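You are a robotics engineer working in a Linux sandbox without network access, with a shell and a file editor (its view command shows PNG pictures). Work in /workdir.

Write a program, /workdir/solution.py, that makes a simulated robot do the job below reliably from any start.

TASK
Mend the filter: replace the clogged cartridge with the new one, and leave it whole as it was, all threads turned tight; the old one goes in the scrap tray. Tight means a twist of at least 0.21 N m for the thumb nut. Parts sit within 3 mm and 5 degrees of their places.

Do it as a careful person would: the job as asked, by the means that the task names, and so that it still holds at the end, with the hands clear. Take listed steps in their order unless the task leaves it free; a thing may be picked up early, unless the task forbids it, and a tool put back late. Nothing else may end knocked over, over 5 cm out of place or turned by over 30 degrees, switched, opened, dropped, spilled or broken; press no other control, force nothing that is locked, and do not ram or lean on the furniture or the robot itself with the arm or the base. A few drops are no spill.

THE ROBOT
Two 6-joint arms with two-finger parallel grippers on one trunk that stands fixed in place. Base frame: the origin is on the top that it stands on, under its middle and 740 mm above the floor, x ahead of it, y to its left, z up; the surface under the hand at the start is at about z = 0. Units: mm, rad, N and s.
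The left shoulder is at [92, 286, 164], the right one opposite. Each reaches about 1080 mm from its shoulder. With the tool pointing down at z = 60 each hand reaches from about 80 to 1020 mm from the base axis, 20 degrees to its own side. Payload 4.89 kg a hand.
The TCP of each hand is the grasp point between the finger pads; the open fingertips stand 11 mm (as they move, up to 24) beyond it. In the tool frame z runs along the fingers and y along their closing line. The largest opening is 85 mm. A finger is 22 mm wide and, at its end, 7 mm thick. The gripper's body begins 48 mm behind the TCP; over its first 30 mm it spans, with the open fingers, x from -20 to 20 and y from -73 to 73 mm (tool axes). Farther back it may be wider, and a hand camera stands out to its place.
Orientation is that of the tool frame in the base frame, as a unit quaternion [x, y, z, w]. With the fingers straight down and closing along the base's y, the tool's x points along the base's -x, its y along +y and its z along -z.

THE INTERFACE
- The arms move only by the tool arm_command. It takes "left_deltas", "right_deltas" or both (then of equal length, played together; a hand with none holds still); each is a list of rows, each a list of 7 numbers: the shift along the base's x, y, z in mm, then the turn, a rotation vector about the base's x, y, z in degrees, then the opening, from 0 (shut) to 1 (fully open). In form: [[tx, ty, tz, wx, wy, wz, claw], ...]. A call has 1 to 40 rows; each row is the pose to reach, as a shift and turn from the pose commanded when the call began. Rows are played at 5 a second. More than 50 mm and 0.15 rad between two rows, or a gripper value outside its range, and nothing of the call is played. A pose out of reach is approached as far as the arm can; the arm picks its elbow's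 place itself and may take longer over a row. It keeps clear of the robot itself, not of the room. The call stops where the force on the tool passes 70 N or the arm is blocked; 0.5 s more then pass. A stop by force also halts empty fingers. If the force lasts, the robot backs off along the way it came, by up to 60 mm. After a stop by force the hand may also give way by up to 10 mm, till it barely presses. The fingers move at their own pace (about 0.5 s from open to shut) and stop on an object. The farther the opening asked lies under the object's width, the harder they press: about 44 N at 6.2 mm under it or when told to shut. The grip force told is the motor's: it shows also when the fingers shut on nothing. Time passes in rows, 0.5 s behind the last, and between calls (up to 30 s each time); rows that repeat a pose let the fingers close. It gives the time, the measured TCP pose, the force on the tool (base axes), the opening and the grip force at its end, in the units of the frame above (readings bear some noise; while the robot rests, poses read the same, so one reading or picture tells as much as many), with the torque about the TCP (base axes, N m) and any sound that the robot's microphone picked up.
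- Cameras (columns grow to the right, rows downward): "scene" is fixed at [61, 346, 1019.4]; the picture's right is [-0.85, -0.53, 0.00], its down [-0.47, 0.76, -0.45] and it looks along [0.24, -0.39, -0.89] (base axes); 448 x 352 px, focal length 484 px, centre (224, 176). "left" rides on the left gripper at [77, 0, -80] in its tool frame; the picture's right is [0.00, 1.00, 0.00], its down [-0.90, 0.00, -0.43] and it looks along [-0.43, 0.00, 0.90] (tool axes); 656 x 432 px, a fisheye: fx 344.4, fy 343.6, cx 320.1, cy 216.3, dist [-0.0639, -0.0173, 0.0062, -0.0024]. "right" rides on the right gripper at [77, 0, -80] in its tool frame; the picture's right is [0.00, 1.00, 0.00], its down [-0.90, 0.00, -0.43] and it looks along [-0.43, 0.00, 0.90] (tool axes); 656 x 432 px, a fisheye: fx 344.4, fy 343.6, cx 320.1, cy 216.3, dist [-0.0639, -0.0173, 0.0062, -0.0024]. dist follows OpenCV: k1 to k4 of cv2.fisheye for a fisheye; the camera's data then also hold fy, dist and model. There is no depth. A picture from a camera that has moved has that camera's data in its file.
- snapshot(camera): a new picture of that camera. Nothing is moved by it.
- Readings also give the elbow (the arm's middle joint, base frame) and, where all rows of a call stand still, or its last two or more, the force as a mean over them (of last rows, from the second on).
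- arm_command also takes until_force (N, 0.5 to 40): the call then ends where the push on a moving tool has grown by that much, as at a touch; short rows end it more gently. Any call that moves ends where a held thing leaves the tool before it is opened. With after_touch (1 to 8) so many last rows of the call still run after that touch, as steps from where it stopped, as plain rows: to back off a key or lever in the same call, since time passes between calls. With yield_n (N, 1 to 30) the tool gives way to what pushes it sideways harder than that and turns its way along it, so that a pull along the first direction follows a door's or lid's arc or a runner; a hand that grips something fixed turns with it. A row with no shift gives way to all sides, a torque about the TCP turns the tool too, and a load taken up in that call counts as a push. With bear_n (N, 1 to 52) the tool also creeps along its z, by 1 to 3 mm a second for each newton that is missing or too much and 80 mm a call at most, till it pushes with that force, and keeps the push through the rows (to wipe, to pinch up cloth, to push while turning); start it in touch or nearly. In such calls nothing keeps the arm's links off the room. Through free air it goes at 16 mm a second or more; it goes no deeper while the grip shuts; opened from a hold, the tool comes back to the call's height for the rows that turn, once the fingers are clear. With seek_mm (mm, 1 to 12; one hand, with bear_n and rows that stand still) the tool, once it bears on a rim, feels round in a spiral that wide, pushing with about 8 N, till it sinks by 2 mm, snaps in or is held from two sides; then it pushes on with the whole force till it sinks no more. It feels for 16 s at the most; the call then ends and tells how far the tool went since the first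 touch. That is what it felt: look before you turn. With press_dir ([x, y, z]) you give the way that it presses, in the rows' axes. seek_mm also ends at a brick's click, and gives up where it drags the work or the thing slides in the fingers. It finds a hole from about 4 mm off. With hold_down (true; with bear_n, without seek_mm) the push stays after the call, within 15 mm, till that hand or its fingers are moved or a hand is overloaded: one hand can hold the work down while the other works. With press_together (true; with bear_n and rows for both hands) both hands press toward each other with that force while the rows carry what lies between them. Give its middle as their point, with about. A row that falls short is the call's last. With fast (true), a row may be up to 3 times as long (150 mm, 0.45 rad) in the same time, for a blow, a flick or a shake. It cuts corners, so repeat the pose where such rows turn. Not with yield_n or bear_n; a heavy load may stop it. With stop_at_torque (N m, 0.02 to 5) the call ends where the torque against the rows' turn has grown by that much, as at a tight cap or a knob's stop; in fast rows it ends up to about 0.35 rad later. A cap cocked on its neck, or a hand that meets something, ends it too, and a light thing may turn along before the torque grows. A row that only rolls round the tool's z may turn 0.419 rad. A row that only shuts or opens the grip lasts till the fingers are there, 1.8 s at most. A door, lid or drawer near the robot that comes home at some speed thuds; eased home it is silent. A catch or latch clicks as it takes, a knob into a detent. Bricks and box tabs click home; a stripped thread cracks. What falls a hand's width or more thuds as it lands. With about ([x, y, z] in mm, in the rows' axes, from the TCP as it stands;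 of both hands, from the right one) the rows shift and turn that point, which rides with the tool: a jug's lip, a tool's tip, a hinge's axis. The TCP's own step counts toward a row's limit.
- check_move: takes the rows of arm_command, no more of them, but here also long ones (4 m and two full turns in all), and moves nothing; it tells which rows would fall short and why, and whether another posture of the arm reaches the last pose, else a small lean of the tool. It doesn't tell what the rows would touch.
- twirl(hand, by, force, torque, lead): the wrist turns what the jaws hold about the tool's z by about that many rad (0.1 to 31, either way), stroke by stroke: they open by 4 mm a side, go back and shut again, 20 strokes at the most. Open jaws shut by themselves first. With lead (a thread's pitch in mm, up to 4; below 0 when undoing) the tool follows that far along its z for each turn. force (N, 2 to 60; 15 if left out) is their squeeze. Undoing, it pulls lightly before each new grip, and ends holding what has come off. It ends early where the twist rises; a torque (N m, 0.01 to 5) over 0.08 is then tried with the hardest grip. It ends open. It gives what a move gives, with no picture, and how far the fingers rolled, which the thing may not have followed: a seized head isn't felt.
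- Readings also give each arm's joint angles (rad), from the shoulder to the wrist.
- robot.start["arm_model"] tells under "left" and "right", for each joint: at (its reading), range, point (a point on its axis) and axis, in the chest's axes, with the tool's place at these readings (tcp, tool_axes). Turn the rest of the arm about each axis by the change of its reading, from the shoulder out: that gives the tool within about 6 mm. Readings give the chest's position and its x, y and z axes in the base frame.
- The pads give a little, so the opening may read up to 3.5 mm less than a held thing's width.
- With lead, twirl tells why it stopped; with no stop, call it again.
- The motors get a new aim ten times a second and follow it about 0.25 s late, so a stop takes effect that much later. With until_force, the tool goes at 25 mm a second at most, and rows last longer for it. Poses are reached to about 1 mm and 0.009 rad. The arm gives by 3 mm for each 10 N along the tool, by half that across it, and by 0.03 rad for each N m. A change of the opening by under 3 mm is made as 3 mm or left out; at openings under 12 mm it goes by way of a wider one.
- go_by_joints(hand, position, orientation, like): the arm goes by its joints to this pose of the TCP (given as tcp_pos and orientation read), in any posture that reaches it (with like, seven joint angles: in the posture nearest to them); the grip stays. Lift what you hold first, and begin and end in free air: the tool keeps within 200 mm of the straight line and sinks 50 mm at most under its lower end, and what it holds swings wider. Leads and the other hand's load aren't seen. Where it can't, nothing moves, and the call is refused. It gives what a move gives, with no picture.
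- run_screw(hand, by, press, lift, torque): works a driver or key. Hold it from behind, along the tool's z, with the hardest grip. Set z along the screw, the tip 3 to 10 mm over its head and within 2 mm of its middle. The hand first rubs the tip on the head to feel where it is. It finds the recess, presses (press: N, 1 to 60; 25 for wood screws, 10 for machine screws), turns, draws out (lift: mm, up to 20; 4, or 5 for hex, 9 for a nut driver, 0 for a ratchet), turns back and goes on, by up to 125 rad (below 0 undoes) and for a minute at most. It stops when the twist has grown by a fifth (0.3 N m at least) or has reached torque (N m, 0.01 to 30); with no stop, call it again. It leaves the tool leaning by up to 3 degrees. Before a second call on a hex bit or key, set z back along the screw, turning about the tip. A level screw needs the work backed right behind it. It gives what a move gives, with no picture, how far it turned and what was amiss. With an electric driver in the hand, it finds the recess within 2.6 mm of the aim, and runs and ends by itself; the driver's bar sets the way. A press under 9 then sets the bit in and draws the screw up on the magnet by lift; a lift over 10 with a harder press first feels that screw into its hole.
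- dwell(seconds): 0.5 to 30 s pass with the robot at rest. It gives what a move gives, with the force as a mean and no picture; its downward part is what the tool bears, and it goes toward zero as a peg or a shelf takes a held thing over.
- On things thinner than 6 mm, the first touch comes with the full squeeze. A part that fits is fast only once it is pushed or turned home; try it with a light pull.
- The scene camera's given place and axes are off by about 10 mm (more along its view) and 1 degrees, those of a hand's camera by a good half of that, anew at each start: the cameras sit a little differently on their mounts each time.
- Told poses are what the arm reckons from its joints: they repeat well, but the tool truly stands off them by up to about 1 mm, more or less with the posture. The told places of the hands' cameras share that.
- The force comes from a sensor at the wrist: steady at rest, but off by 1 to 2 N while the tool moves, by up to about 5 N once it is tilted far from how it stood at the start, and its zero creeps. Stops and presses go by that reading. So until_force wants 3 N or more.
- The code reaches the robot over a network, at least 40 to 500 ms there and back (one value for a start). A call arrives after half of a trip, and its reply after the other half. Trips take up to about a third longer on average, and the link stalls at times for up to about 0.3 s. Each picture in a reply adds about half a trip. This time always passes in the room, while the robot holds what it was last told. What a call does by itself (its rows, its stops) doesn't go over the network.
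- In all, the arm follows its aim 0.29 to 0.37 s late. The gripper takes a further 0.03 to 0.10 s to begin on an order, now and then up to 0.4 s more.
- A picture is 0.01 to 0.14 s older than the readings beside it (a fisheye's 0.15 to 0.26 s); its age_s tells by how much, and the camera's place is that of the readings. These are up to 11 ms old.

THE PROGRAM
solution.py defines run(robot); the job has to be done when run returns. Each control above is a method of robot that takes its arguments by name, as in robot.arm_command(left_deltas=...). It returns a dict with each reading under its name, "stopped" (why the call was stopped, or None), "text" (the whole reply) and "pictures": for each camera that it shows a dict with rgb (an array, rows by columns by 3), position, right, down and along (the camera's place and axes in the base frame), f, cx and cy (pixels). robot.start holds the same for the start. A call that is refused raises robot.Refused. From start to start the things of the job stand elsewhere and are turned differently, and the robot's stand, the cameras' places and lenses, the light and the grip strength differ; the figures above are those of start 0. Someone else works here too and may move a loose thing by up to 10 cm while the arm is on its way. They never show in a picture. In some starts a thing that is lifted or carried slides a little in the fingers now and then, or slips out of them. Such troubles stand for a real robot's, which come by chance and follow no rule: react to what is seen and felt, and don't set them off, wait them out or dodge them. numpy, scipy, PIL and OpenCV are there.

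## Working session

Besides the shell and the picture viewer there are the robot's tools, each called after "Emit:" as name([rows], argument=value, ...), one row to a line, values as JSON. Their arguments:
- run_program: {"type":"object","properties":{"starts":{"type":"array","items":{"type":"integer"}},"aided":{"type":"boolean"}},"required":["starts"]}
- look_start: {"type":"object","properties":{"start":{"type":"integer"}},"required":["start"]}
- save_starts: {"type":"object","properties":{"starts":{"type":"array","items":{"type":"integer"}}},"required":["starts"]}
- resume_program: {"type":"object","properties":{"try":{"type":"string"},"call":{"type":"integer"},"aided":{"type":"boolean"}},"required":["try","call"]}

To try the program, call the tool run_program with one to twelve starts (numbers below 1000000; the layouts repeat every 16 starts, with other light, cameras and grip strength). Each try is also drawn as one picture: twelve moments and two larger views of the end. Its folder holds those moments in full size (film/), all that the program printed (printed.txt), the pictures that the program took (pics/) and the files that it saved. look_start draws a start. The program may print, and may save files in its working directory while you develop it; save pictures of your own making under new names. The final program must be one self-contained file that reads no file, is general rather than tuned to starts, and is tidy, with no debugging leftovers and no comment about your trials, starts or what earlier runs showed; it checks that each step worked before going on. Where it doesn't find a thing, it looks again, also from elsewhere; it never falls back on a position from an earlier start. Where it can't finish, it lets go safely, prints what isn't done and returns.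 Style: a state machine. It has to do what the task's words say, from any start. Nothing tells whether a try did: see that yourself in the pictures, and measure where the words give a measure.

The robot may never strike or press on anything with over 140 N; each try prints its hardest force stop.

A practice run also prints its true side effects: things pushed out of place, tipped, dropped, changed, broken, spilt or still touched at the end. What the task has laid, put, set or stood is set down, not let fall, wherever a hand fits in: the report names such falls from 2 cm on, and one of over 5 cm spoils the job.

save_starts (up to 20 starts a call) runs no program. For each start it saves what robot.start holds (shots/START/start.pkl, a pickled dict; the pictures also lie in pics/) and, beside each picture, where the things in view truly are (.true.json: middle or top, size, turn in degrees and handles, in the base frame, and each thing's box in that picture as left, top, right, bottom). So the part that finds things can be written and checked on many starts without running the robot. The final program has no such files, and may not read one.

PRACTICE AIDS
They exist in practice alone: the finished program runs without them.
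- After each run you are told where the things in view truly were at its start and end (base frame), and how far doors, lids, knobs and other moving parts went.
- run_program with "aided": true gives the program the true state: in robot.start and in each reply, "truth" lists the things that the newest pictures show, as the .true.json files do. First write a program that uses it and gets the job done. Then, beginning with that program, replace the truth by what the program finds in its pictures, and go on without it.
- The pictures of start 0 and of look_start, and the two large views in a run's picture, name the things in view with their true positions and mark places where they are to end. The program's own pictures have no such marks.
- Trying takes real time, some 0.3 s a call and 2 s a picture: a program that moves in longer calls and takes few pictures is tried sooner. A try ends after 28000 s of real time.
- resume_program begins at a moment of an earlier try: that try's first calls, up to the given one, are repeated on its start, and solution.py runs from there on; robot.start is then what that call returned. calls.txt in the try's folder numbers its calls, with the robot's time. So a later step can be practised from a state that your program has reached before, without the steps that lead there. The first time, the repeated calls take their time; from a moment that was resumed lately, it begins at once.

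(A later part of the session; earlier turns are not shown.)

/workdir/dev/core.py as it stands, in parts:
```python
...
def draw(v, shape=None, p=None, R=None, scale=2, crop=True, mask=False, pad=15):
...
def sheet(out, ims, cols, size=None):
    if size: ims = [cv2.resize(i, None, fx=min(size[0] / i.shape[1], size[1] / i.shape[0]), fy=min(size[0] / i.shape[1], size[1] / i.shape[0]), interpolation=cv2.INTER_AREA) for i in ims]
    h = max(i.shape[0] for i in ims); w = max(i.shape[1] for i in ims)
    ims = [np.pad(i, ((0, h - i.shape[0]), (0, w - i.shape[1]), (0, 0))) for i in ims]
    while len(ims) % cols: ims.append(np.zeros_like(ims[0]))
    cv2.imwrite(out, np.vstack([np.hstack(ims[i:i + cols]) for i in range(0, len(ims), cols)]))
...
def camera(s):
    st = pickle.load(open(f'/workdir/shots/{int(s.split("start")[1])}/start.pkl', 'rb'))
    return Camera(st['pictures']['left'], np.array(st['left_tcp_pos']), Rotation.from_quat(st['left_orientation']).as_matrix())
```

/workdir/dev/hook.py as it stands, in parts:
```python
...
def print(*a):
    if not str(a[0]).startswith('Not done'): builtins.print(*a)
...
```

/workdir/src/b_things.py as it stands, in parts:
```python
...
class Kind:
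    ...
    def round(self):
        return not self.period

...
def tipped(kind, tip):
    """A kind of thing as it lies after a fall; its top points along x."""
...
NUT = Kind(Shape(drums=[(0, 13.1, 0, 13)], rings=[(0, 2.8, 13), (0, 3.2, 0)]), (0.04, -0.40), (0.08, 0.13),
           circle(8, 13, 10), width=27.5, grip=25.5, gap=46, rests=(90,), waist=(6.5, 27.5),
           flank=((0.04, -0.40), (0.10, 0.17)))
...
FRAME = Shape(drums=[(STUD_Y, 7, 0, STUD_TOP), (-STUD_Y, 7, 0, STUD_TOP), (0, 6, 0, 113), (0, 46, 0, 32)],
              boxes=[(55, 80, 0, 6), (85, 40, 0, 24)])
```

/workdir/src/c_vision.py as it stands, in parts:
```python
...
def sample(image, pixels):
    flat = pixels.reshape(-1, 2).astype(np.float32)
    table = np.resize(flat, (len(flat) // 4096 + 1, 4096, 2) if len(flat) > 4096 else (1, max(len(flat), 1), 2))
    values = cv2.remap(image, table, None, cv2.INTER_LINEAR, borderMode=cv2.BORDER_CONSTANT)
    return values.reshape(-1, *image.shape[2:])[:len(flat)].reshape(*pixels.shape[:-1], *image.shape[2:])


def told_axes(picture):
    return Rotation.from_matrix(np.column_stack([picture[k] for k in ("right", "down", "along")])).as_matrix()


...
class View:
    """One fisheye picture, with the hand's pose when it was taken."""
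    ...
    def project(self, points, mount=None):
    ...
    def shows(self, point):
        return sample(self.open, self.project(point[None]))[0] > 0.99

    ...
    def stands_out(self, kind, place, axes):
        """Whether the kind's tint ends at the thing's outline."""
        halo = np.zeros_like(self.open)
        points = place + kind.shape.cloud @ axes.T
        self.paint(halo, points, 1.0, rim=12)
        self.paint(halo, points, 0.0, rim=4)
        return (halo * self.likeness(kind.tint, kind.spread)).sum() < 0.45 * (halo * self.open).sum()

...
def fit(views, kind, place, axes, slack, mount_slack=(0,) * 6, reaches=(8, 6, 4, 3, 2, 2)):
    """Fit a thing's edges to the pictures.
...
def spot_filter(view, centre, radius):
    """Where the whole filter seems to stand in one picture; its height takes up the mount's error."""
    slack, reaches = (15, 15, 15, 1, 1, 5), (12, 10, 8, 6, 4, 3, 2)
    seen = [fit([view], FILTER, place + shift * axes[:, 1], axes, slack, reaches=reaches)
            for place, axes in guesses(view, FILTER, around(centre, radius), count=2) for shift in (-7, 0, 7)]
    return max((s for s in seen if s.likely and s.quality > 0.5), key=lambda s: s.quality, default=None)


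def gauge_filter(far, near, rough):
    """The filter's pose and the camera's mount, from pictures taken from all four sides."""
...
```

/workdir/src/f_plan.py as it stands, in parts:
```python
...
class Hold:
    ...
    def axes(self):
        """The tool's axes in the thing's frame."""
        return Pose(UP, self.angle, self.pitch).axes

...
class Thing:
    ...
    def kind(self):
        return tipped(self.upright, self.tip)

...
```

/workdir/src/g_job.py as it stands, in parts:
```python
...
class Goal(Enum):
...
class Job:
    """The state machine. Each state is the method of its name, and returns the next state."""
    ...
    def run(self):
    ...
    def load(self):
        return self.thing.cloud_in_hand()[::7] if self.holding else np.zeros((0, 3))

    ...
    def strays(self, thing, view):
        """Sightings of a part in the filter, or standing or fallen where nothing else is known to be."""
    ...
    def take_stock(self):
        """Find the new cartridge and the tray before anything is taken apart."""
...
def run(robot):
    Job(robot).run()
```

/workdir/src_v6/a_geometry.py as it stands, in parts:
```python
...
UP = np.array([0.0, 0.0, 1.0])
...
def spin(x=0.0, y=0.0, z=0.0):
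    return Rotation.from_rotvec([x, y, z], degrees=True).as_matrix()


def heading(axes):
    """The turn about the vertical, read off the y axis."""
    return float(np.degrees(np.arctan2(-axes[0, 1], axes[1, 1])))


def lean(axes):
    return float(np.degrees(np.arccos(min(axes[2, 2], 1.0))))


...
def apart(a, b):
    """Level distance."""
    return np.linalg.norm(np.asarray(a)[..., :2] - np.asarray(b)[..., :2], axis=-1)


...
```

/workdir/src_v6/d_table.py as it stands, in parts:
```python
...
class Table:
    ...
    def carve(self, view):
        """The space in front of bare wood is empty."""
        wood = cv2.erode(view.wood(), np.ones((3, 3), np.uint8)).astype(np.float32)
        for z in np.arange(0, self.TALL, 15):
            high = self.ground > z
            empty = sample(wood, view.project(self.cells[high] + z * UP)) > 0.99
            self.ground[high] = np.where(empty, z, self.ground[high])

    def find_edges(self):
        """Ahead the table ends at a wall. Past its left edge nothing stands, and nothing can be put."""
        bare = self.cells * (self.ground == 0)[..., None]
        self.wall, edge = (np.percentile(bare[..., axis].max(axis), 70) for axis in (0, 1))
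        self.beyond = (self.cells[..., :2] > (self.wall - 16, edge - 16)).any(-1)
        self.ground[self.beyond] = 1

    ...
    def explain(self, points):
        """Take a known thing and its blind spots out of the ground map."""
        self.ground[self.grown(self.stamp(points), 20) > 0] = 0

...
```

View /tmp/m.png

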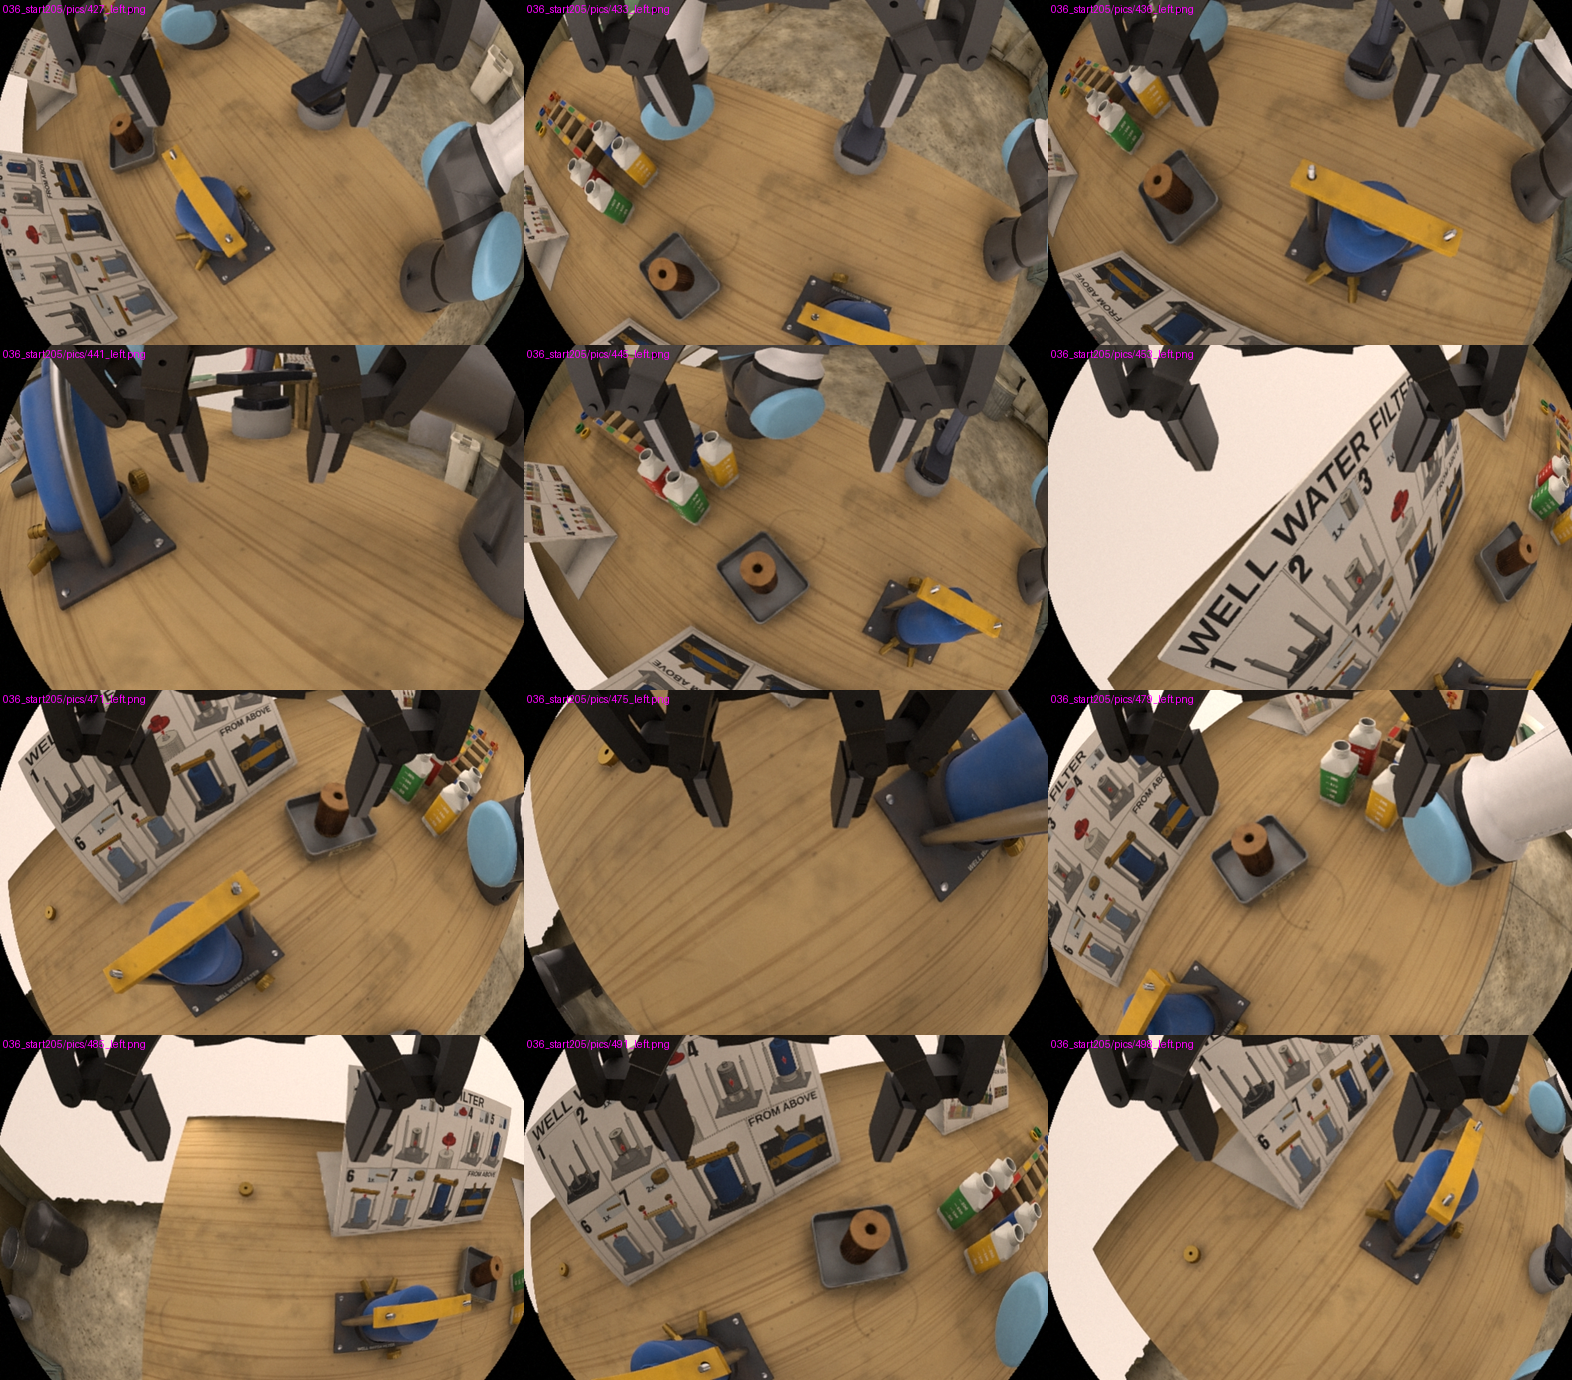

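```bash
cd /workdir; python3 - <<'E'
import json,glob
F=sorted(glob.glob('/workdir/runs/036_start200/pics/*_left.json'))
print(len(F))
for f in F[30:75]:
    j=json.load(open(f)); print(f[-13:-10], [round(v) for v in j['position']], [round(v,2) for v in j['along']], end=' | ')
print(j.keys())
E
awk '{print $4}' runs/036_start200/calls.txt | sort | uniq -c; cat runs/036_start200/pics/000_left.json
```

```text
155
173 [272, 28, 238] [0.21, 0.37, -0.9] | 179 [294, 310, 428] [0.37, -0.21, -0.9] | 182 [294, 310, 216] [0.37, -0.21, -0.9] | 187 [293, 310, 284] [0.37, -0.21, -0.9] | 192 [272, 28, 286] [0.21, 0.38, -0.9] | 195 [272, 28, 216] [0.21, 0.38, -0.9] | 205 [220, -99, 400] [0.23, -0.37, -0.9] | 208 [257, -137, 380] [0.23, -0.37, -0.9] | 213 [247, -155, 186] [0.25, -0.24, -0.94] | 216 [248, -155, 116] [0.25, -0.25, -0.94] | 223 [322, -226, 328] [-0.34, 0.09, -0.94] | 227 [323, -227, 117] [-0.34, 0.09, -0.94] | 233 [364, -238, 128] [-0.8, 0.21, -0.56] | 236 [365, -237, 58] [-0.8, 0.21, -0.56] | 252 [364, -237, 278] [-0.8, 0.21, -0.56] | 256 [363, -237, 59] [-0.8, 0.21, -0.56] | 261 [364, -237, 128] [-0.8, 0.21, -0.56] | 264 [363, -238, 58] [-0.8, 0.22, -0.56] | 280 [364, -238, 278] [-0.8, 0.21, -0.56] | 283 [363, -238, 58] [-0.8, 0.21, -0.56] | 288 [364, -238, 128] [-0.8, 0.21, -0.57] | 291 [362, -238, 59] [-0.8, 0.21, -0.56] | 307 [364, -238, 278] [-0.8, 0.21, -0.57] | 310 [363, -237, 59] [-0.8, 0.21, -0.57] | 316 [365, -238, 129] [-0.8, 0.21, -0.57] | 319 [363, -237, 58] [-0.8, 0.21, -0.57] | 334 [364, -237, 278] [-0.8, 0.21, -0.56] | 338 [362, -237, 57] [-0.8, 0.21, -0.57] | 343 [364, -237, 128] [-0.8, 0.21, -0.57] | 346 [362, -237, 59] [-0.8, 0.21, -0.57] | 362 [364, -238, 278] [-0.8, 0.21, -0.57] | 365 [363, -237, 59] [-0.8, 0.21, -0.57] | 370 [364, -237, 128] [-0.8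, 0.21, -0.56] | 373 [362, -238, 58] [-0.8, 0.21, -0.56] | 389 [364, -237, 277] [-0.8, 0.21, -0.56] | 392 [362, -237, 58] [-0.8, 0.21, -0.56] | 397 [364, -237, 128] [-0.8, 0.21, -0.56] | 401 [361, -237, 58] [-0.8, 0.21, -0.56] | 416 [364, -237, 277] [-0.8, 0.21, -0.57] | 419 [363, -237, 58] [-0.8, 0.21, -0.57] | 425 [364, -237, 129] [-0.8, 0.21, -0.57] | 428 [362, -237, 59] [-0.8, 0.2, -0.57] | 443 [364, -237, 277] [-0.8, 0.21, -0.56] | 447 [363, -237, 59] [-0.8, 0.21, -0.56] | 452 [364, -237, 128] [-0.8, 0.21, -0.56] | dict_keys(['position', 'right', 'down', 'along', 'f', 'cx', 'cy', 'fy', 'dist', 'model', 'age_s'])
    410 arm_command
    354 check_move
    154 snapshot
{"position": [454.7, 328.7, 435.3], "right": [-0.0005, 1.0, 0.0003], "down": [0.9031, 0.0004, 0.4297], "along": [0.4297, 0.0004, -0.9031], "f": 344.4, "cx": 320.1, "cy": 216.3, "fy": 343.6, "dist": [-0.0639, -0.0173, 0.0062, -0.0024], "model": "fisheye", "age_s": 0.188}
```

View /workdir/runs/036_start200/film.png

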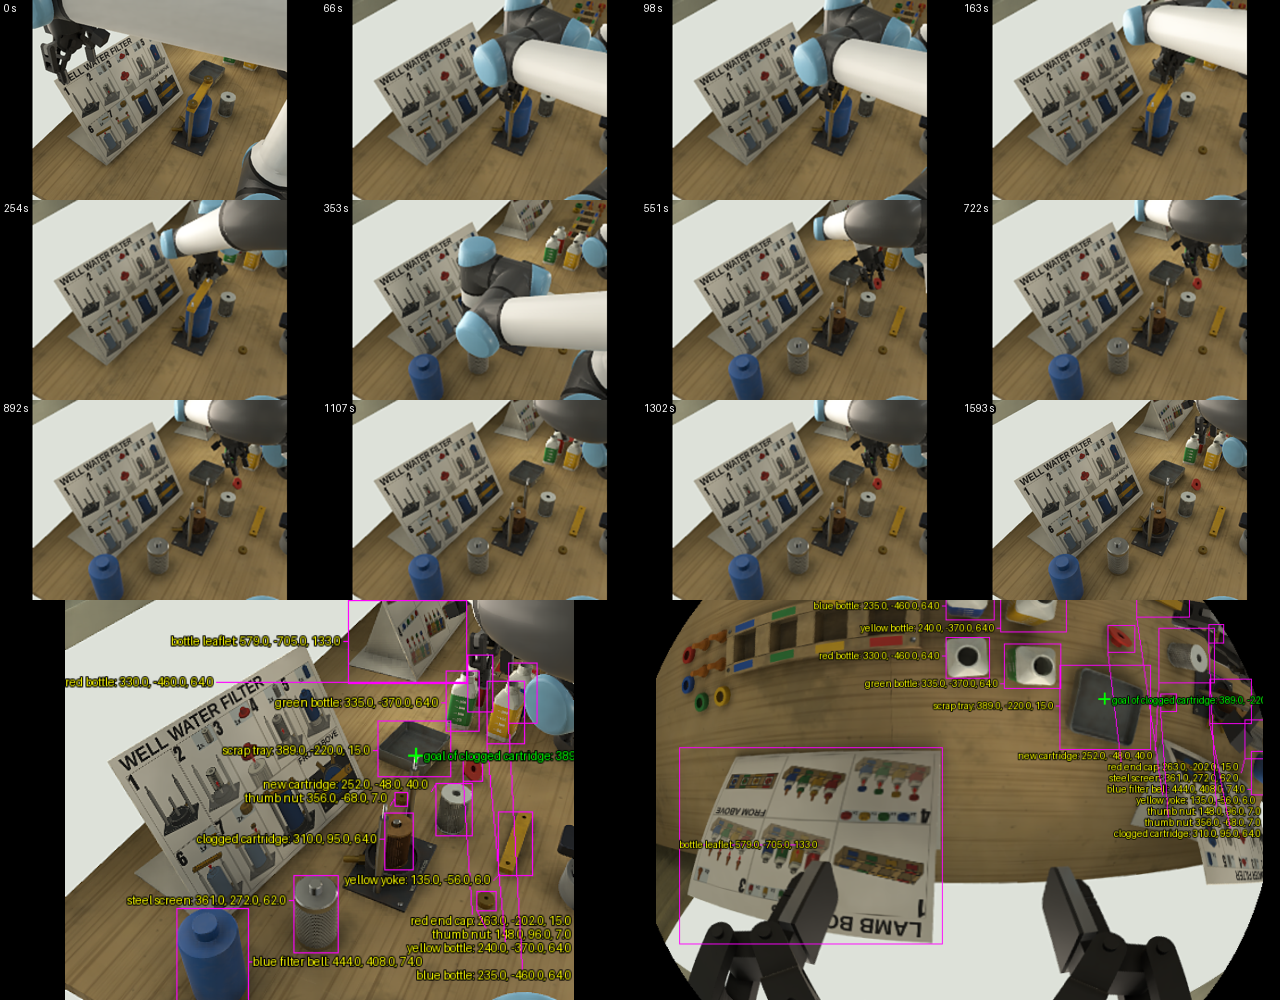

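```bash
cd /workdir; cat dev/inject3.py; echo ------; cat dev/inject2.py; echo -----; cat dev/mkresume.py; echo ----; cat dev/rebuild.py; cat dev/last.sh dev/lg.sh
```

```text
# ======================================================================== DEV: drop the screen (and others) near where it was lifted
_rng = np.random.default_rng()
_INJ = {'screen': 2, 'end cap': 1, 'new cartridge': int(_rng.random() < .5), 'bell': int(_rng.random() < .5)}
_carry = Job.carry
def _carry2(self):
    t, hand = self.thing, self.hand
    if _INJ.get(t.name) and self.holding and not t.tip and self.goal is Goal.SEAT and not self.regrip:
        _INJ[t.name] -= 1
        self.lift_clear(); self.check_grip()
        s = _rng.choice([0, _rng.uniform(0.05, 0.35)]); P = self.planner()
        for _ in range(40):
            place = t.place + s * (t.seat - t.place)
            pose = hand.unwound(Pose(place, hand.aim.yaw + _rng.uniform(-60, 60), _rng.uniform(-18, 18))).at(hand.aim.place[2])
            if P.in_reach(pose):
                log('   INJECT', t.name, pose)
                self.cross(pose); hand.move(pose.but(gap=0), step=15, rest=2); hand.set_gap(85); hand.move(hand.aim, rest=3)
                builtins.print('INJECT', t.name, pose.place.round(), _true(t.upright, pose.place))
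                self.states = 0; self.troubles.clear()
                raise Trouble('injected: left the fingers')
        log('   INJECT failed')
    return _carry(self)
Job.carry = _carry2
------

# ======================================================================== DEV: drop things along their real ways
_rng = np.random.default_rng()
_P = {'screen': 1.0, 'bell': 0.35, 'end cap': 0.35, 'clogged cartridge': 0.4, 'new cartridge': 0.4, 'left thumb nut': 0.25, 'right thumb nut': 0.25, 'yoke': 0.2}
_INJ = {n: _rng.choice([0, 1]) if 'cartridge' not in n else 0 for n, p in _P.items() if _rng.random() < p}
_carry = Job.carry
def _carry2(self):
    t, hand = self.thing, self.hand
    if t.name in _INJ and self.holding and not t.tip and ('cartridge' in t.name or _INJ[t.name] == (self.goal is Goal.SEAT)):
        _INJ.pop(t.name)
        self.lift_clear(); self.check_grip()
        end = t.seat if self.goal is Goal.SEAT else self.tray.place if self.goal is Goal.TRAY else self.parking(t)[0]
        s = _rng.choice([0, _rng.uniform(0.1, 0.7)]); s = s if self.goal is Goal.SEAT else 1 - s
        P = self.planner()
        for _ in range(40):
            place = t.place + s * (end - t.place)
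            pose = hand.unwound(Pose(place, hand.swing(place) + _rng.uniform(-120, 120), _rng.uniform(-25, 25))).at(t.kind.grip + 120)
            if 0 < s < 1 or not P.room(pose): pose = pose.at(P.route(pose)[-1].place[2])
            if P.in_reach(pose):
                log('   INJECT', t.name, pose)
                self.cross(pose); hand.move(pose.but(gap=0), step=15, rest=2); hand.set_gap(85); hand.move(hand.aim, rest=3)
                builtins.print('INJECT', t.name, pose.place.round())
                raise Trouble('injected: left the fingers')
        log('   INJECT failed')
    return _carry(self)
Job.carry = _carry2
-----
# mkresume.py RUN CALL THING X Y TURN TIP : writes dev/blob.py, to go on from that call of that run
from rebuild import *
import sys, base64, zlib
run, call, name = sys.argv[1], int(sys.argv[2]), sys.argv[3]; x, y, turn, tip = map(float, sys.argv[4:8])
job, V = rebuild(run, call)
st = pickle.load(open(f'/workdir/shots/{int(run.split("start")[1])%16}/start.pkl', 'rb'))
st = {k: v for k, v in st.items() if k not in ('pictures', 'truth')}
t = [t for t in job.things if t.name == name][0]; t.place, t.turn, t.tip = np.array([x, y, 0]), turn, int(tip)
M = [m for m in pickle.load(open(f'/workdir/runs/{run}/meta.pkl', 'rb')) if m['call'] <= call]
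i = job.steps.index((t, Goal[M[-1]['goal']]))
for u, g in job.steps[:i]:
    if g is Goal.SEAT: u.place, u.tip = u.seat, 0
D = dict(start=st, cam=job.camera.__dict__, table={k: v for k, v in job.table.__dict__.items() if k != 'cells'}, filter=(job.filter.place, job.filter.axes), step=i,
         things={u.name: (u.seat, u.place, u.turn, u.tip) for u in job.things})
open('blob.py', 'w').write('_BLOB = %r\n' % base64.b64encode(zlib.compress(pickle.dumps(D))) + '''
import base64, zlib
_D = pickle.loads(zlib.decompress(base64.b64decode(_BLOB)))
def resumed(robot):
    R = _Robot(robot); pic = R.snapshot(camera='left'); r = R.dwell(seconds=0.5)
    R.start = {**_D['start'], **r, 'pictures': pic['pictures']}
    job = _S['job'] = Job(R); job.camera.__dict__.update(_D['cam']); job.table.__dict__.update(_D['table'])
    job.filter = Sighting(FILTER, *_D['filter'], 1, 1, 1, None); job.frame = job.filter.place + FRAME.cloud @ job.filter.axes.T
    for u in job.things: u.seat, u.place, u.turn, u.tip = _D['things'][u.name]
    job.steps = job.steps[_D['step']:]; job.started = True
    return job
def run(robot):
    job = resumed(robot); first = job.steps[0]; job.steps = [first, job.steps[-1]]
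    _ns = Job.next_step
    Job.next_step = lambda self: (builtins.print('STEP DONE'), State.DONE)[1] if self.steps[0] == first else _ns(self)
    job.survey = job.locate
    job.run()
''')
----
from runs import *
import os
class Rb:
    Refused = KeyError
    def __init__(s, st): s.start = st
def rebuild(run, upto=None):
    n=int(run.split('start')[1]); st = pickle.load(open(f'/workdir/shots/{n%16}/start.pkl', 'rb'))
    M=pickle.load(open(f'/workdir/runs/{run}/meta.pkl','rb'))
    upto = upto or M[-1]['call']
    V=views(run, lambda m: m['state'] in('survey','gauge','search') and m['call']<=upto)
    job=Job(Rb(st)); mount,place,axes=pickle.load(open(f'/workdir/runs/{run}/gauge.pkl','rb'))
    job.camera=V[0].camera
    job.hand.reaches = lambda *p: 222 < apart(p[-1].wrist, job.hand.base) < 800
    whole = job.filter = Sighting(FILTER, place, axes, 1, 1, 1, None); job.frame = whole.place + FRAME.cloud @ whole.axes.T
    for t in (*job.parts, job.new): t.seat = whole.place + whole.axes @ t.seat
    job.views=[v for v in V if v.m['state']!='search']
    for v in job.views: job.table.carve(v)
    job.table.find_edges(); job.table.explain(job.frame); job.take_stock()
    for v in V:
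        if v.m['state']=='search': job.table.carve(v)
    for t in job.parts+[job.new]:
        last=[k for k in M if k['call']<=upto and k['thing']==t.name]
        if last: t.place,t.turn,t.tip=last[-1]['place'],last[-1]['turn'],last[-1]['tip']
        elif t is not job.new: t.place=t.seat
    return job, V
def heat(job, H, marks=(), zoom=None, fx=3):
    im = cv2.applyColorMap((H / 270 * 255).astype(np.uint8), cv2.COLORMAP_JET); im[H == 0] = 255; im[job.table.beyond] = 160
    for B, c in marks: im[job.table.index(B)] = c
    if zoom is not None:
        i, j = job.table.index(zoom); im = cv2.getRectSubPix(im, (100, 100), (float(j), float(i)))
    return cv2.resize(im[::-1, ::-1], None, fx=fx, fy=fx, interpolation=cv2.INTER_NEAREST)
#!/bin/bash
tac /workdir/runs/$1/log.txt | awk '{print} /INJECT/{exit}' | tac | grep -v '^   call.*Mz \S*  TRUE' | awk '/check:/{c++; last=$0; next} {if(c){print "   checks", c, substr(last,index(last,"(row"),90); c=0}; print}' | sed -e 's/np.float64//g; s/array//g; s/  */ /g; s/ t=[0-9.]*//; s/\/SEAT//' | cut -c1-${4:-150} | sed -n $2,$3p
#!/bin/bash
# lg.sh run from-pattern nlines width
awk -v pat="$2" '$0 ~ pat {p=1} p' /workdir/runs/$1/log.txt | grep -v '^   call.*Mz \S*  TRUE' | awk '/check:/{c++; last=$0; next} {if(c){print "   checks", c, substr(last,38,110); c=0}; print}' | sed -e 's/np.float64//g; s/array//g; s/  */ /g; s/stopped in row \([0-9]*\) (left hand): the force on the tool changed by as much.*TRUE/touch TRUE/' | cut -c1-${4:-170} | head -${3:-40}
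```

```bash
cd /workdir/dev; cat > plain.py <<'E'
from core import *
import json
class Rb:
    Refused = KeyError
    def __init__(s, st): s.start = st
def plain(run, places):
    """Job rebuilt from a run without logs; places: name -> (x, y, turn) or 'seat'."""
    n = int(run.split('start')[1]); st = pickle.load(open(f'/workdir/shots/{n%16}/start.pkl', 'rb'))
    job = Job(Rb(st)); d = f'/workdir/runs/{run}/pics/'
    def view(k, opening=85):
        p = json.load(open(f'{d}{k:03d}_left.json')); p['rgb'] = cv2.imread(f'{d}{k:03d}_left.png')[:, :, ::-1].copy()
        return View(job.camera, p, np.array(p['position']) + told_axes(p) @ job.camera.to_tcp, opening)
    K = [int(f[-12:-9]) for f in sorted(glob.glob(d + '*_left.png'))][1:9]
    V = [view(k) for k in K]
    rough = max(filter(None, [spot_filter(v, v.tcp * [1, 1, 0], 330) for v in V[:4]]), key=lambda s: s.quality)
    whole = job.filter = gauge_filter([v for v in V[:4] if v.shows(rough.place + 185 * UP)], V[4:], rough)
    job.camera.mount = whole.mount; job.frame = whole.place + FRAME.cloud @ whole.axes.T
    job.hand.reaches = lambda *p: 222 < apart(p[-1].wrist, job.hand.base) < 800
    for t in (*job.parts, job.new): t.seat = whole.place + whole.axes @ t.seat
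    job.views = V
    for v in V: job.table.carve(v)
    job.table.find_edges(); job.table.explain(job.frame); job.take_stock()
    for t in job.parts + [job.new]:
        p = places.get(t.name)
        if p is None: t.place, t.turn = t.seat, heading(whole.axes)
        else: t.place, t.turn = np.array([p[0], p[1], p[3] if len(p) > 3 else 0.]), p[2]
    return job, view
E
cat > t26.py <<'E'
from plain import *
job, view = plain('036_start205', {'left thumb nut': (556, 344, 0), 'right thumb nut': (156, 15, 0), 'clogged cartridge': (373, -179, 0, 4)})
nut = job.parts[1]; job.steps = [(nut, Goal.SEAT)]
for k in (353, 356, 359, 362, 366, 369, 372, 375, 378, 382, 385, 394, 397, 400, 403, 406, 415, 419, 427, 430, 433, 436, 445, 467, 471, 485, 488, 494, 498):
    S = job.strays(nut, view(k))
    print(k, [(s.kind.tip, s.place.round().tolist(), round(heading(s.axes)), round(float(s.quality), 2), round(float(s.tinted), 2), round(s.evidence)) for s in S])
K = tipped(NUT, 90)
for k in (390, 423):
    v = view(k, 49.5)
    for turn in (-20, 0, 10, 20):
        s = fit([v], K, np.array([241., 62, 0]), spin(z=turn), (6, 6, 0, 0, 0, 3)); f = fit([v], K, s.place, s.axes, (3, 3, 4, 0, 3, 3), reaches=(4, 3, 2, 2))
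        print(k, turn, s.place.round(1), round(heading(s.axes)), round(s.quality, 2), round(s.tinted, 2), '|', f.place.round(1), round(lean(f.axes)), round(f.quality, 2))
E
python3 t26.py
```

```text
353 [(0.0, [455.0, 232.0, 0.0], 0, 0.36, 0.74, 5), (90, [461.0, 230.0, 0.0], 105, 0.53, 0.9, 25), (90, [468.0, -16.0, 0.0], 76, 0.52, 0.66, 13), (90, [443.0, 227.0, 0.0], 12, 0.42, 0.71, 8)]
356 []
359 [(0.0, [299.0, 25.0, 185.0], 0, 0.42, 0.82, 7), (0.0, [463.0, 88.0, 0.0], 0, 0.38, 0.91, 6), (0.0, [445.0, 341.0, 0.0], 0, 0.36, 0.63, 7), (90, [434.0, 86.0, 0.0], 0, 0.49, 0.92, 1), (90, [459.0, 89.0, 0.0], 96, 0.39, 0.82, 2), (90, [436.0, 330.0, 0.0], 20, 0.39, 0.71, 8)]
362 []
366 []
369 [(90, [369.0, -7.0, 0.0], 84, 0.39, 0.62, 4)]
372 [(0.0, [310.0, 34.0, 185.0], 0, 0.37, 0.5, 4), (90, [327.0, 12.0, 0.0], 5, 0.36, 0.72, 1)]
375 [(0.0, [297.0, 44.0, 185.0], 0, 0.38, 0.67, 7), (90, [456.0, -98.0, 0.0], 168, 0.41, 0.94, 6), (90, [466.0, -100.0, 0.0], 8, 0.4, 0.74, 3), (90, [478.0, -83.0, 0.0], 100, 0.39, 0.52, 1)]
378 [(90, [602.0, 62.0, 0.0], 12, 0.41, 0.57, 14)]
382 [(0.0, [301.0, 28.0, 185.0], 0, 0.37, 0.71, 6), (0.0, [467.0, 80.0, 0.0], 0, 0.4, 0.78, 9), (90, [456.0, 70.0, 0.0], 100, 0.36, 0.93, 12), (90, [455.0, 107.0, 0.0], 100, 0.42, 0.87, 11), (90, [434.0, 78.0, 0.0], 8, 0.36, 0.82, 3)]
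385 [(0.0, [211.0, 155.0, 0.0], 0, 0.4, 0.68, 10), (0.0, [237.0, -95.0, 0.0], 0, 0.39, 0.55, 8), (90, [217.0, 161.0, 0.0], 91, 0.54, 0.71, 28), (90, [217.0, 128.0, 0.0], 100, 0.48, 0.68, 21), (90, [247.0, -93.0, 0.0], 151, 0.43, 0.73, 13), (90, [232.0, -91.0, 0.0], 144, 0.52, 0.66, 21)]
394 []
397 [(90, [362.0, -73.0, 0.0], 28, 0.4, 0.73, 11), (90, [386.0, -72.0, 0.0], 34, 0.78, 0.54, 35)]
400 [(90, [562.0, -209.0, 0.0], 20, 0.37, 0.6, 2)]
403 [(0.0, [304.0, 32.0, 185.0], 0, 0.37, 0.66, 6), (90, [385.0, 26.0, 0.0], 91, 0.49, 0.9, 18), (90, [395.0, 249.0, 0.0], 134, 0.68, 0.6, 26), (90, [242.0, 52.0, 0.0], 5, 0.39, 0.65, 10), (90, [373.0, 33.0, 0.0], 3, 0.4, 0.73, 8), (90, [399.0, 44.0, 0.0], 94, 0.49, 0.55, 18)]
406 [(90, [267.0, 23.0, 0.0], 168, 0.58, 0.53, 32), (90, [270.0, 38.0, 0.0], 164, 0.42, 0.58, 6)]
415 [(90, [262.0, 12.0, 0.0], 161, 0.52, 0.52, 23)]
419 [(90, [242.0, 53.0, 0.0], 11, 0.39, 0.64, 19), (90, [567.0, -226.0, 0.0], 12, 0.37, 0.68, 5)]
427 [(0.0, [321.0, -92.0, 0.0], 0, 0.37, 0.52, 7), (90, [297.0, -90.0, 0.0], 177, 0.58, 0.79, 24), (90, [323.0, -89.0, 0.0], 2, 0.54, 0.81, 18)]
430 [(90, [559.0, -209.0, 0.0], 20, 0.37, 0.57, 6), (90, [272.0, 57.0, 0.0], 60, 0.39, 0.68, 8)]
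433 [(90, [325.0, 37.0, 0.0], 92, 0.57, 0.59, 29)]
436 [(90, [554.0, -220.0, 0.0], 24, 0.42, 0.57, 12), (90, [234.0, -20.0, 0.0], 105, 0.47, 0.86, 15), (90, [228.0, 236.0, 0.0], 47, 0.47, 0.54, 19)]
445 []
467 [(0.0, [310.0, 34.0, 185.0], 0, 0.38, 0.52, 5), (90, [304.0, 15.0, 0.0], 8, 0.37, 0.83, 9)]
471 [(90, [377.0, 253.0, 0.0], 144, 0.4, 0.62, 29)]
485 []
488 [(90, [365.0, -72.0, 0.0], 27, 0.38, 0.79, 4), (90, [386.0, -71.0, 0.0], 33, 0.73, 0.55, 29), (90, [362.0, -56.0, 0.0], 15, 0.4, 0.56, 11)]
494 [(90, [395.0, 26.0, 0.0], 91, 0.45, 0.9, 10), (90, [396.0, 249.0, 0.0], 134, 0.7, 0.6, 28)]
498 [(0.0, [238.0, 57.0, 0.0], 0, 0.38, 0.52, 7), (90, [266.0, 22.0, 0.0], 168, 0.46, 0.52, 31), (90, [270.0, 39.0, 0.0], 164, 0.39, 0.55, 1)]
390 -20 [241.7  62.7   0. ] -20 0.17 0.9 | [241.7  62.7   0.1] 0 0.17
390 0 [241.7  61.7   0. ] 0 0.27 0.91 | [241.8  61.7   0.2] 1 0.28
390 10 [240.8  62.5   0. ] 10 0.4 0.95 | [241.5  62.7  -0.4] 2 0.44
390 20 [241.3  62.9   0. ] 19 0.31 0.92 | [241.2  63.2   0. ] 0 0.33
423 -20 [242.7  61.5   0. ] -20 0.14 0.57 | [242.7  61.5  -0. ] 0 0.13
423 0 [242.2  61.5   0. ] 0 0.34 0.6 | [242.3  61.6  -0.1] 0 0.34
423 10 [241.9  62.    0. ] 9 0.34 0.59 | [241.5  61.8   0.5] 0 0.37
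423 20 [242.1  62.6   0. ] 20 0.42 0.57 | [242.8  62.8  -0.6] 0 0.43
```

```bash
cd /workdir/dev; cat > t27.py <<'E'
from plain import *
job, view = plain('036_start205', {'left thumb nut': (556, 344, 0), 'right thumb nut': (156, 15, 0), 'clogged cartridge': (373, -179, 0, 4)})
K = tipped(NUT, 90); ims = []
for k in (390, 423, 441, 353, 366, 369, 419, 433, 471, 403):
    v = view(k, 49.5 if k in (390, 423, 441) else 85)
    s = fit([v], K, np.array([241., 62, 0]), spin(z=10), (6, 6, 0, 0, 0, 3), reaches=(3, 2, 2))
    t = np.median(sample(v.tint, v.project(s.place + K.spots @ s.axes.T)), axis=0)
    print(k, s.place.round(1), round(heading(s.axes)), round(s.quality, 2), round(s.tinted, 2), round(s.evidence), t.round(2), v.stands_out(K, s.place, s.axes))
    ims.append(draw(v, K.shape, s.place, s.axes, scale=6, pad=12))
sheet('/tmp/m.png', ims, 5, (300, 300))
E
python3 t27.py
```

```text
390 [240.8  62.6   0. ] 10 0.4 0.94 18 [ 0.05 -0.35] True
423 [241.9  62.    0. ] 9 0.35 0.58 19 [ 0.03 -0.28] True
441 [240.7  60.3   0. ] 9 0.53 0.67 23 [ 0.04 -0.28] True
353 [240.9  61.8   0. ] 10 0.55 0.86 20 [ 0.05 -0.37] True
366 [240.4  62.3   0. ] 10 0.55 0.82 33 [ 0.04 -0.27] True
369 [241.3  61.6   0. ] 10 0.6 0.85 31 [ 0.04 -0.3 ] True
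419 [240.7  61.9   0. ] 10 0.62 0.82 30 [ 0.05 -0.28] True
433 [240.3  62.    0. ] 10 0.59 0.83 29 [ 0.04 -0.3 ] True
471 [241.   61.9   0. ] 10 0.62 0.83 19 [ 0.04 -0.29] True
403 [240.6  61.9   0. ] 10 0.55 0.84 19 [ 0.05 -0.32] True
```

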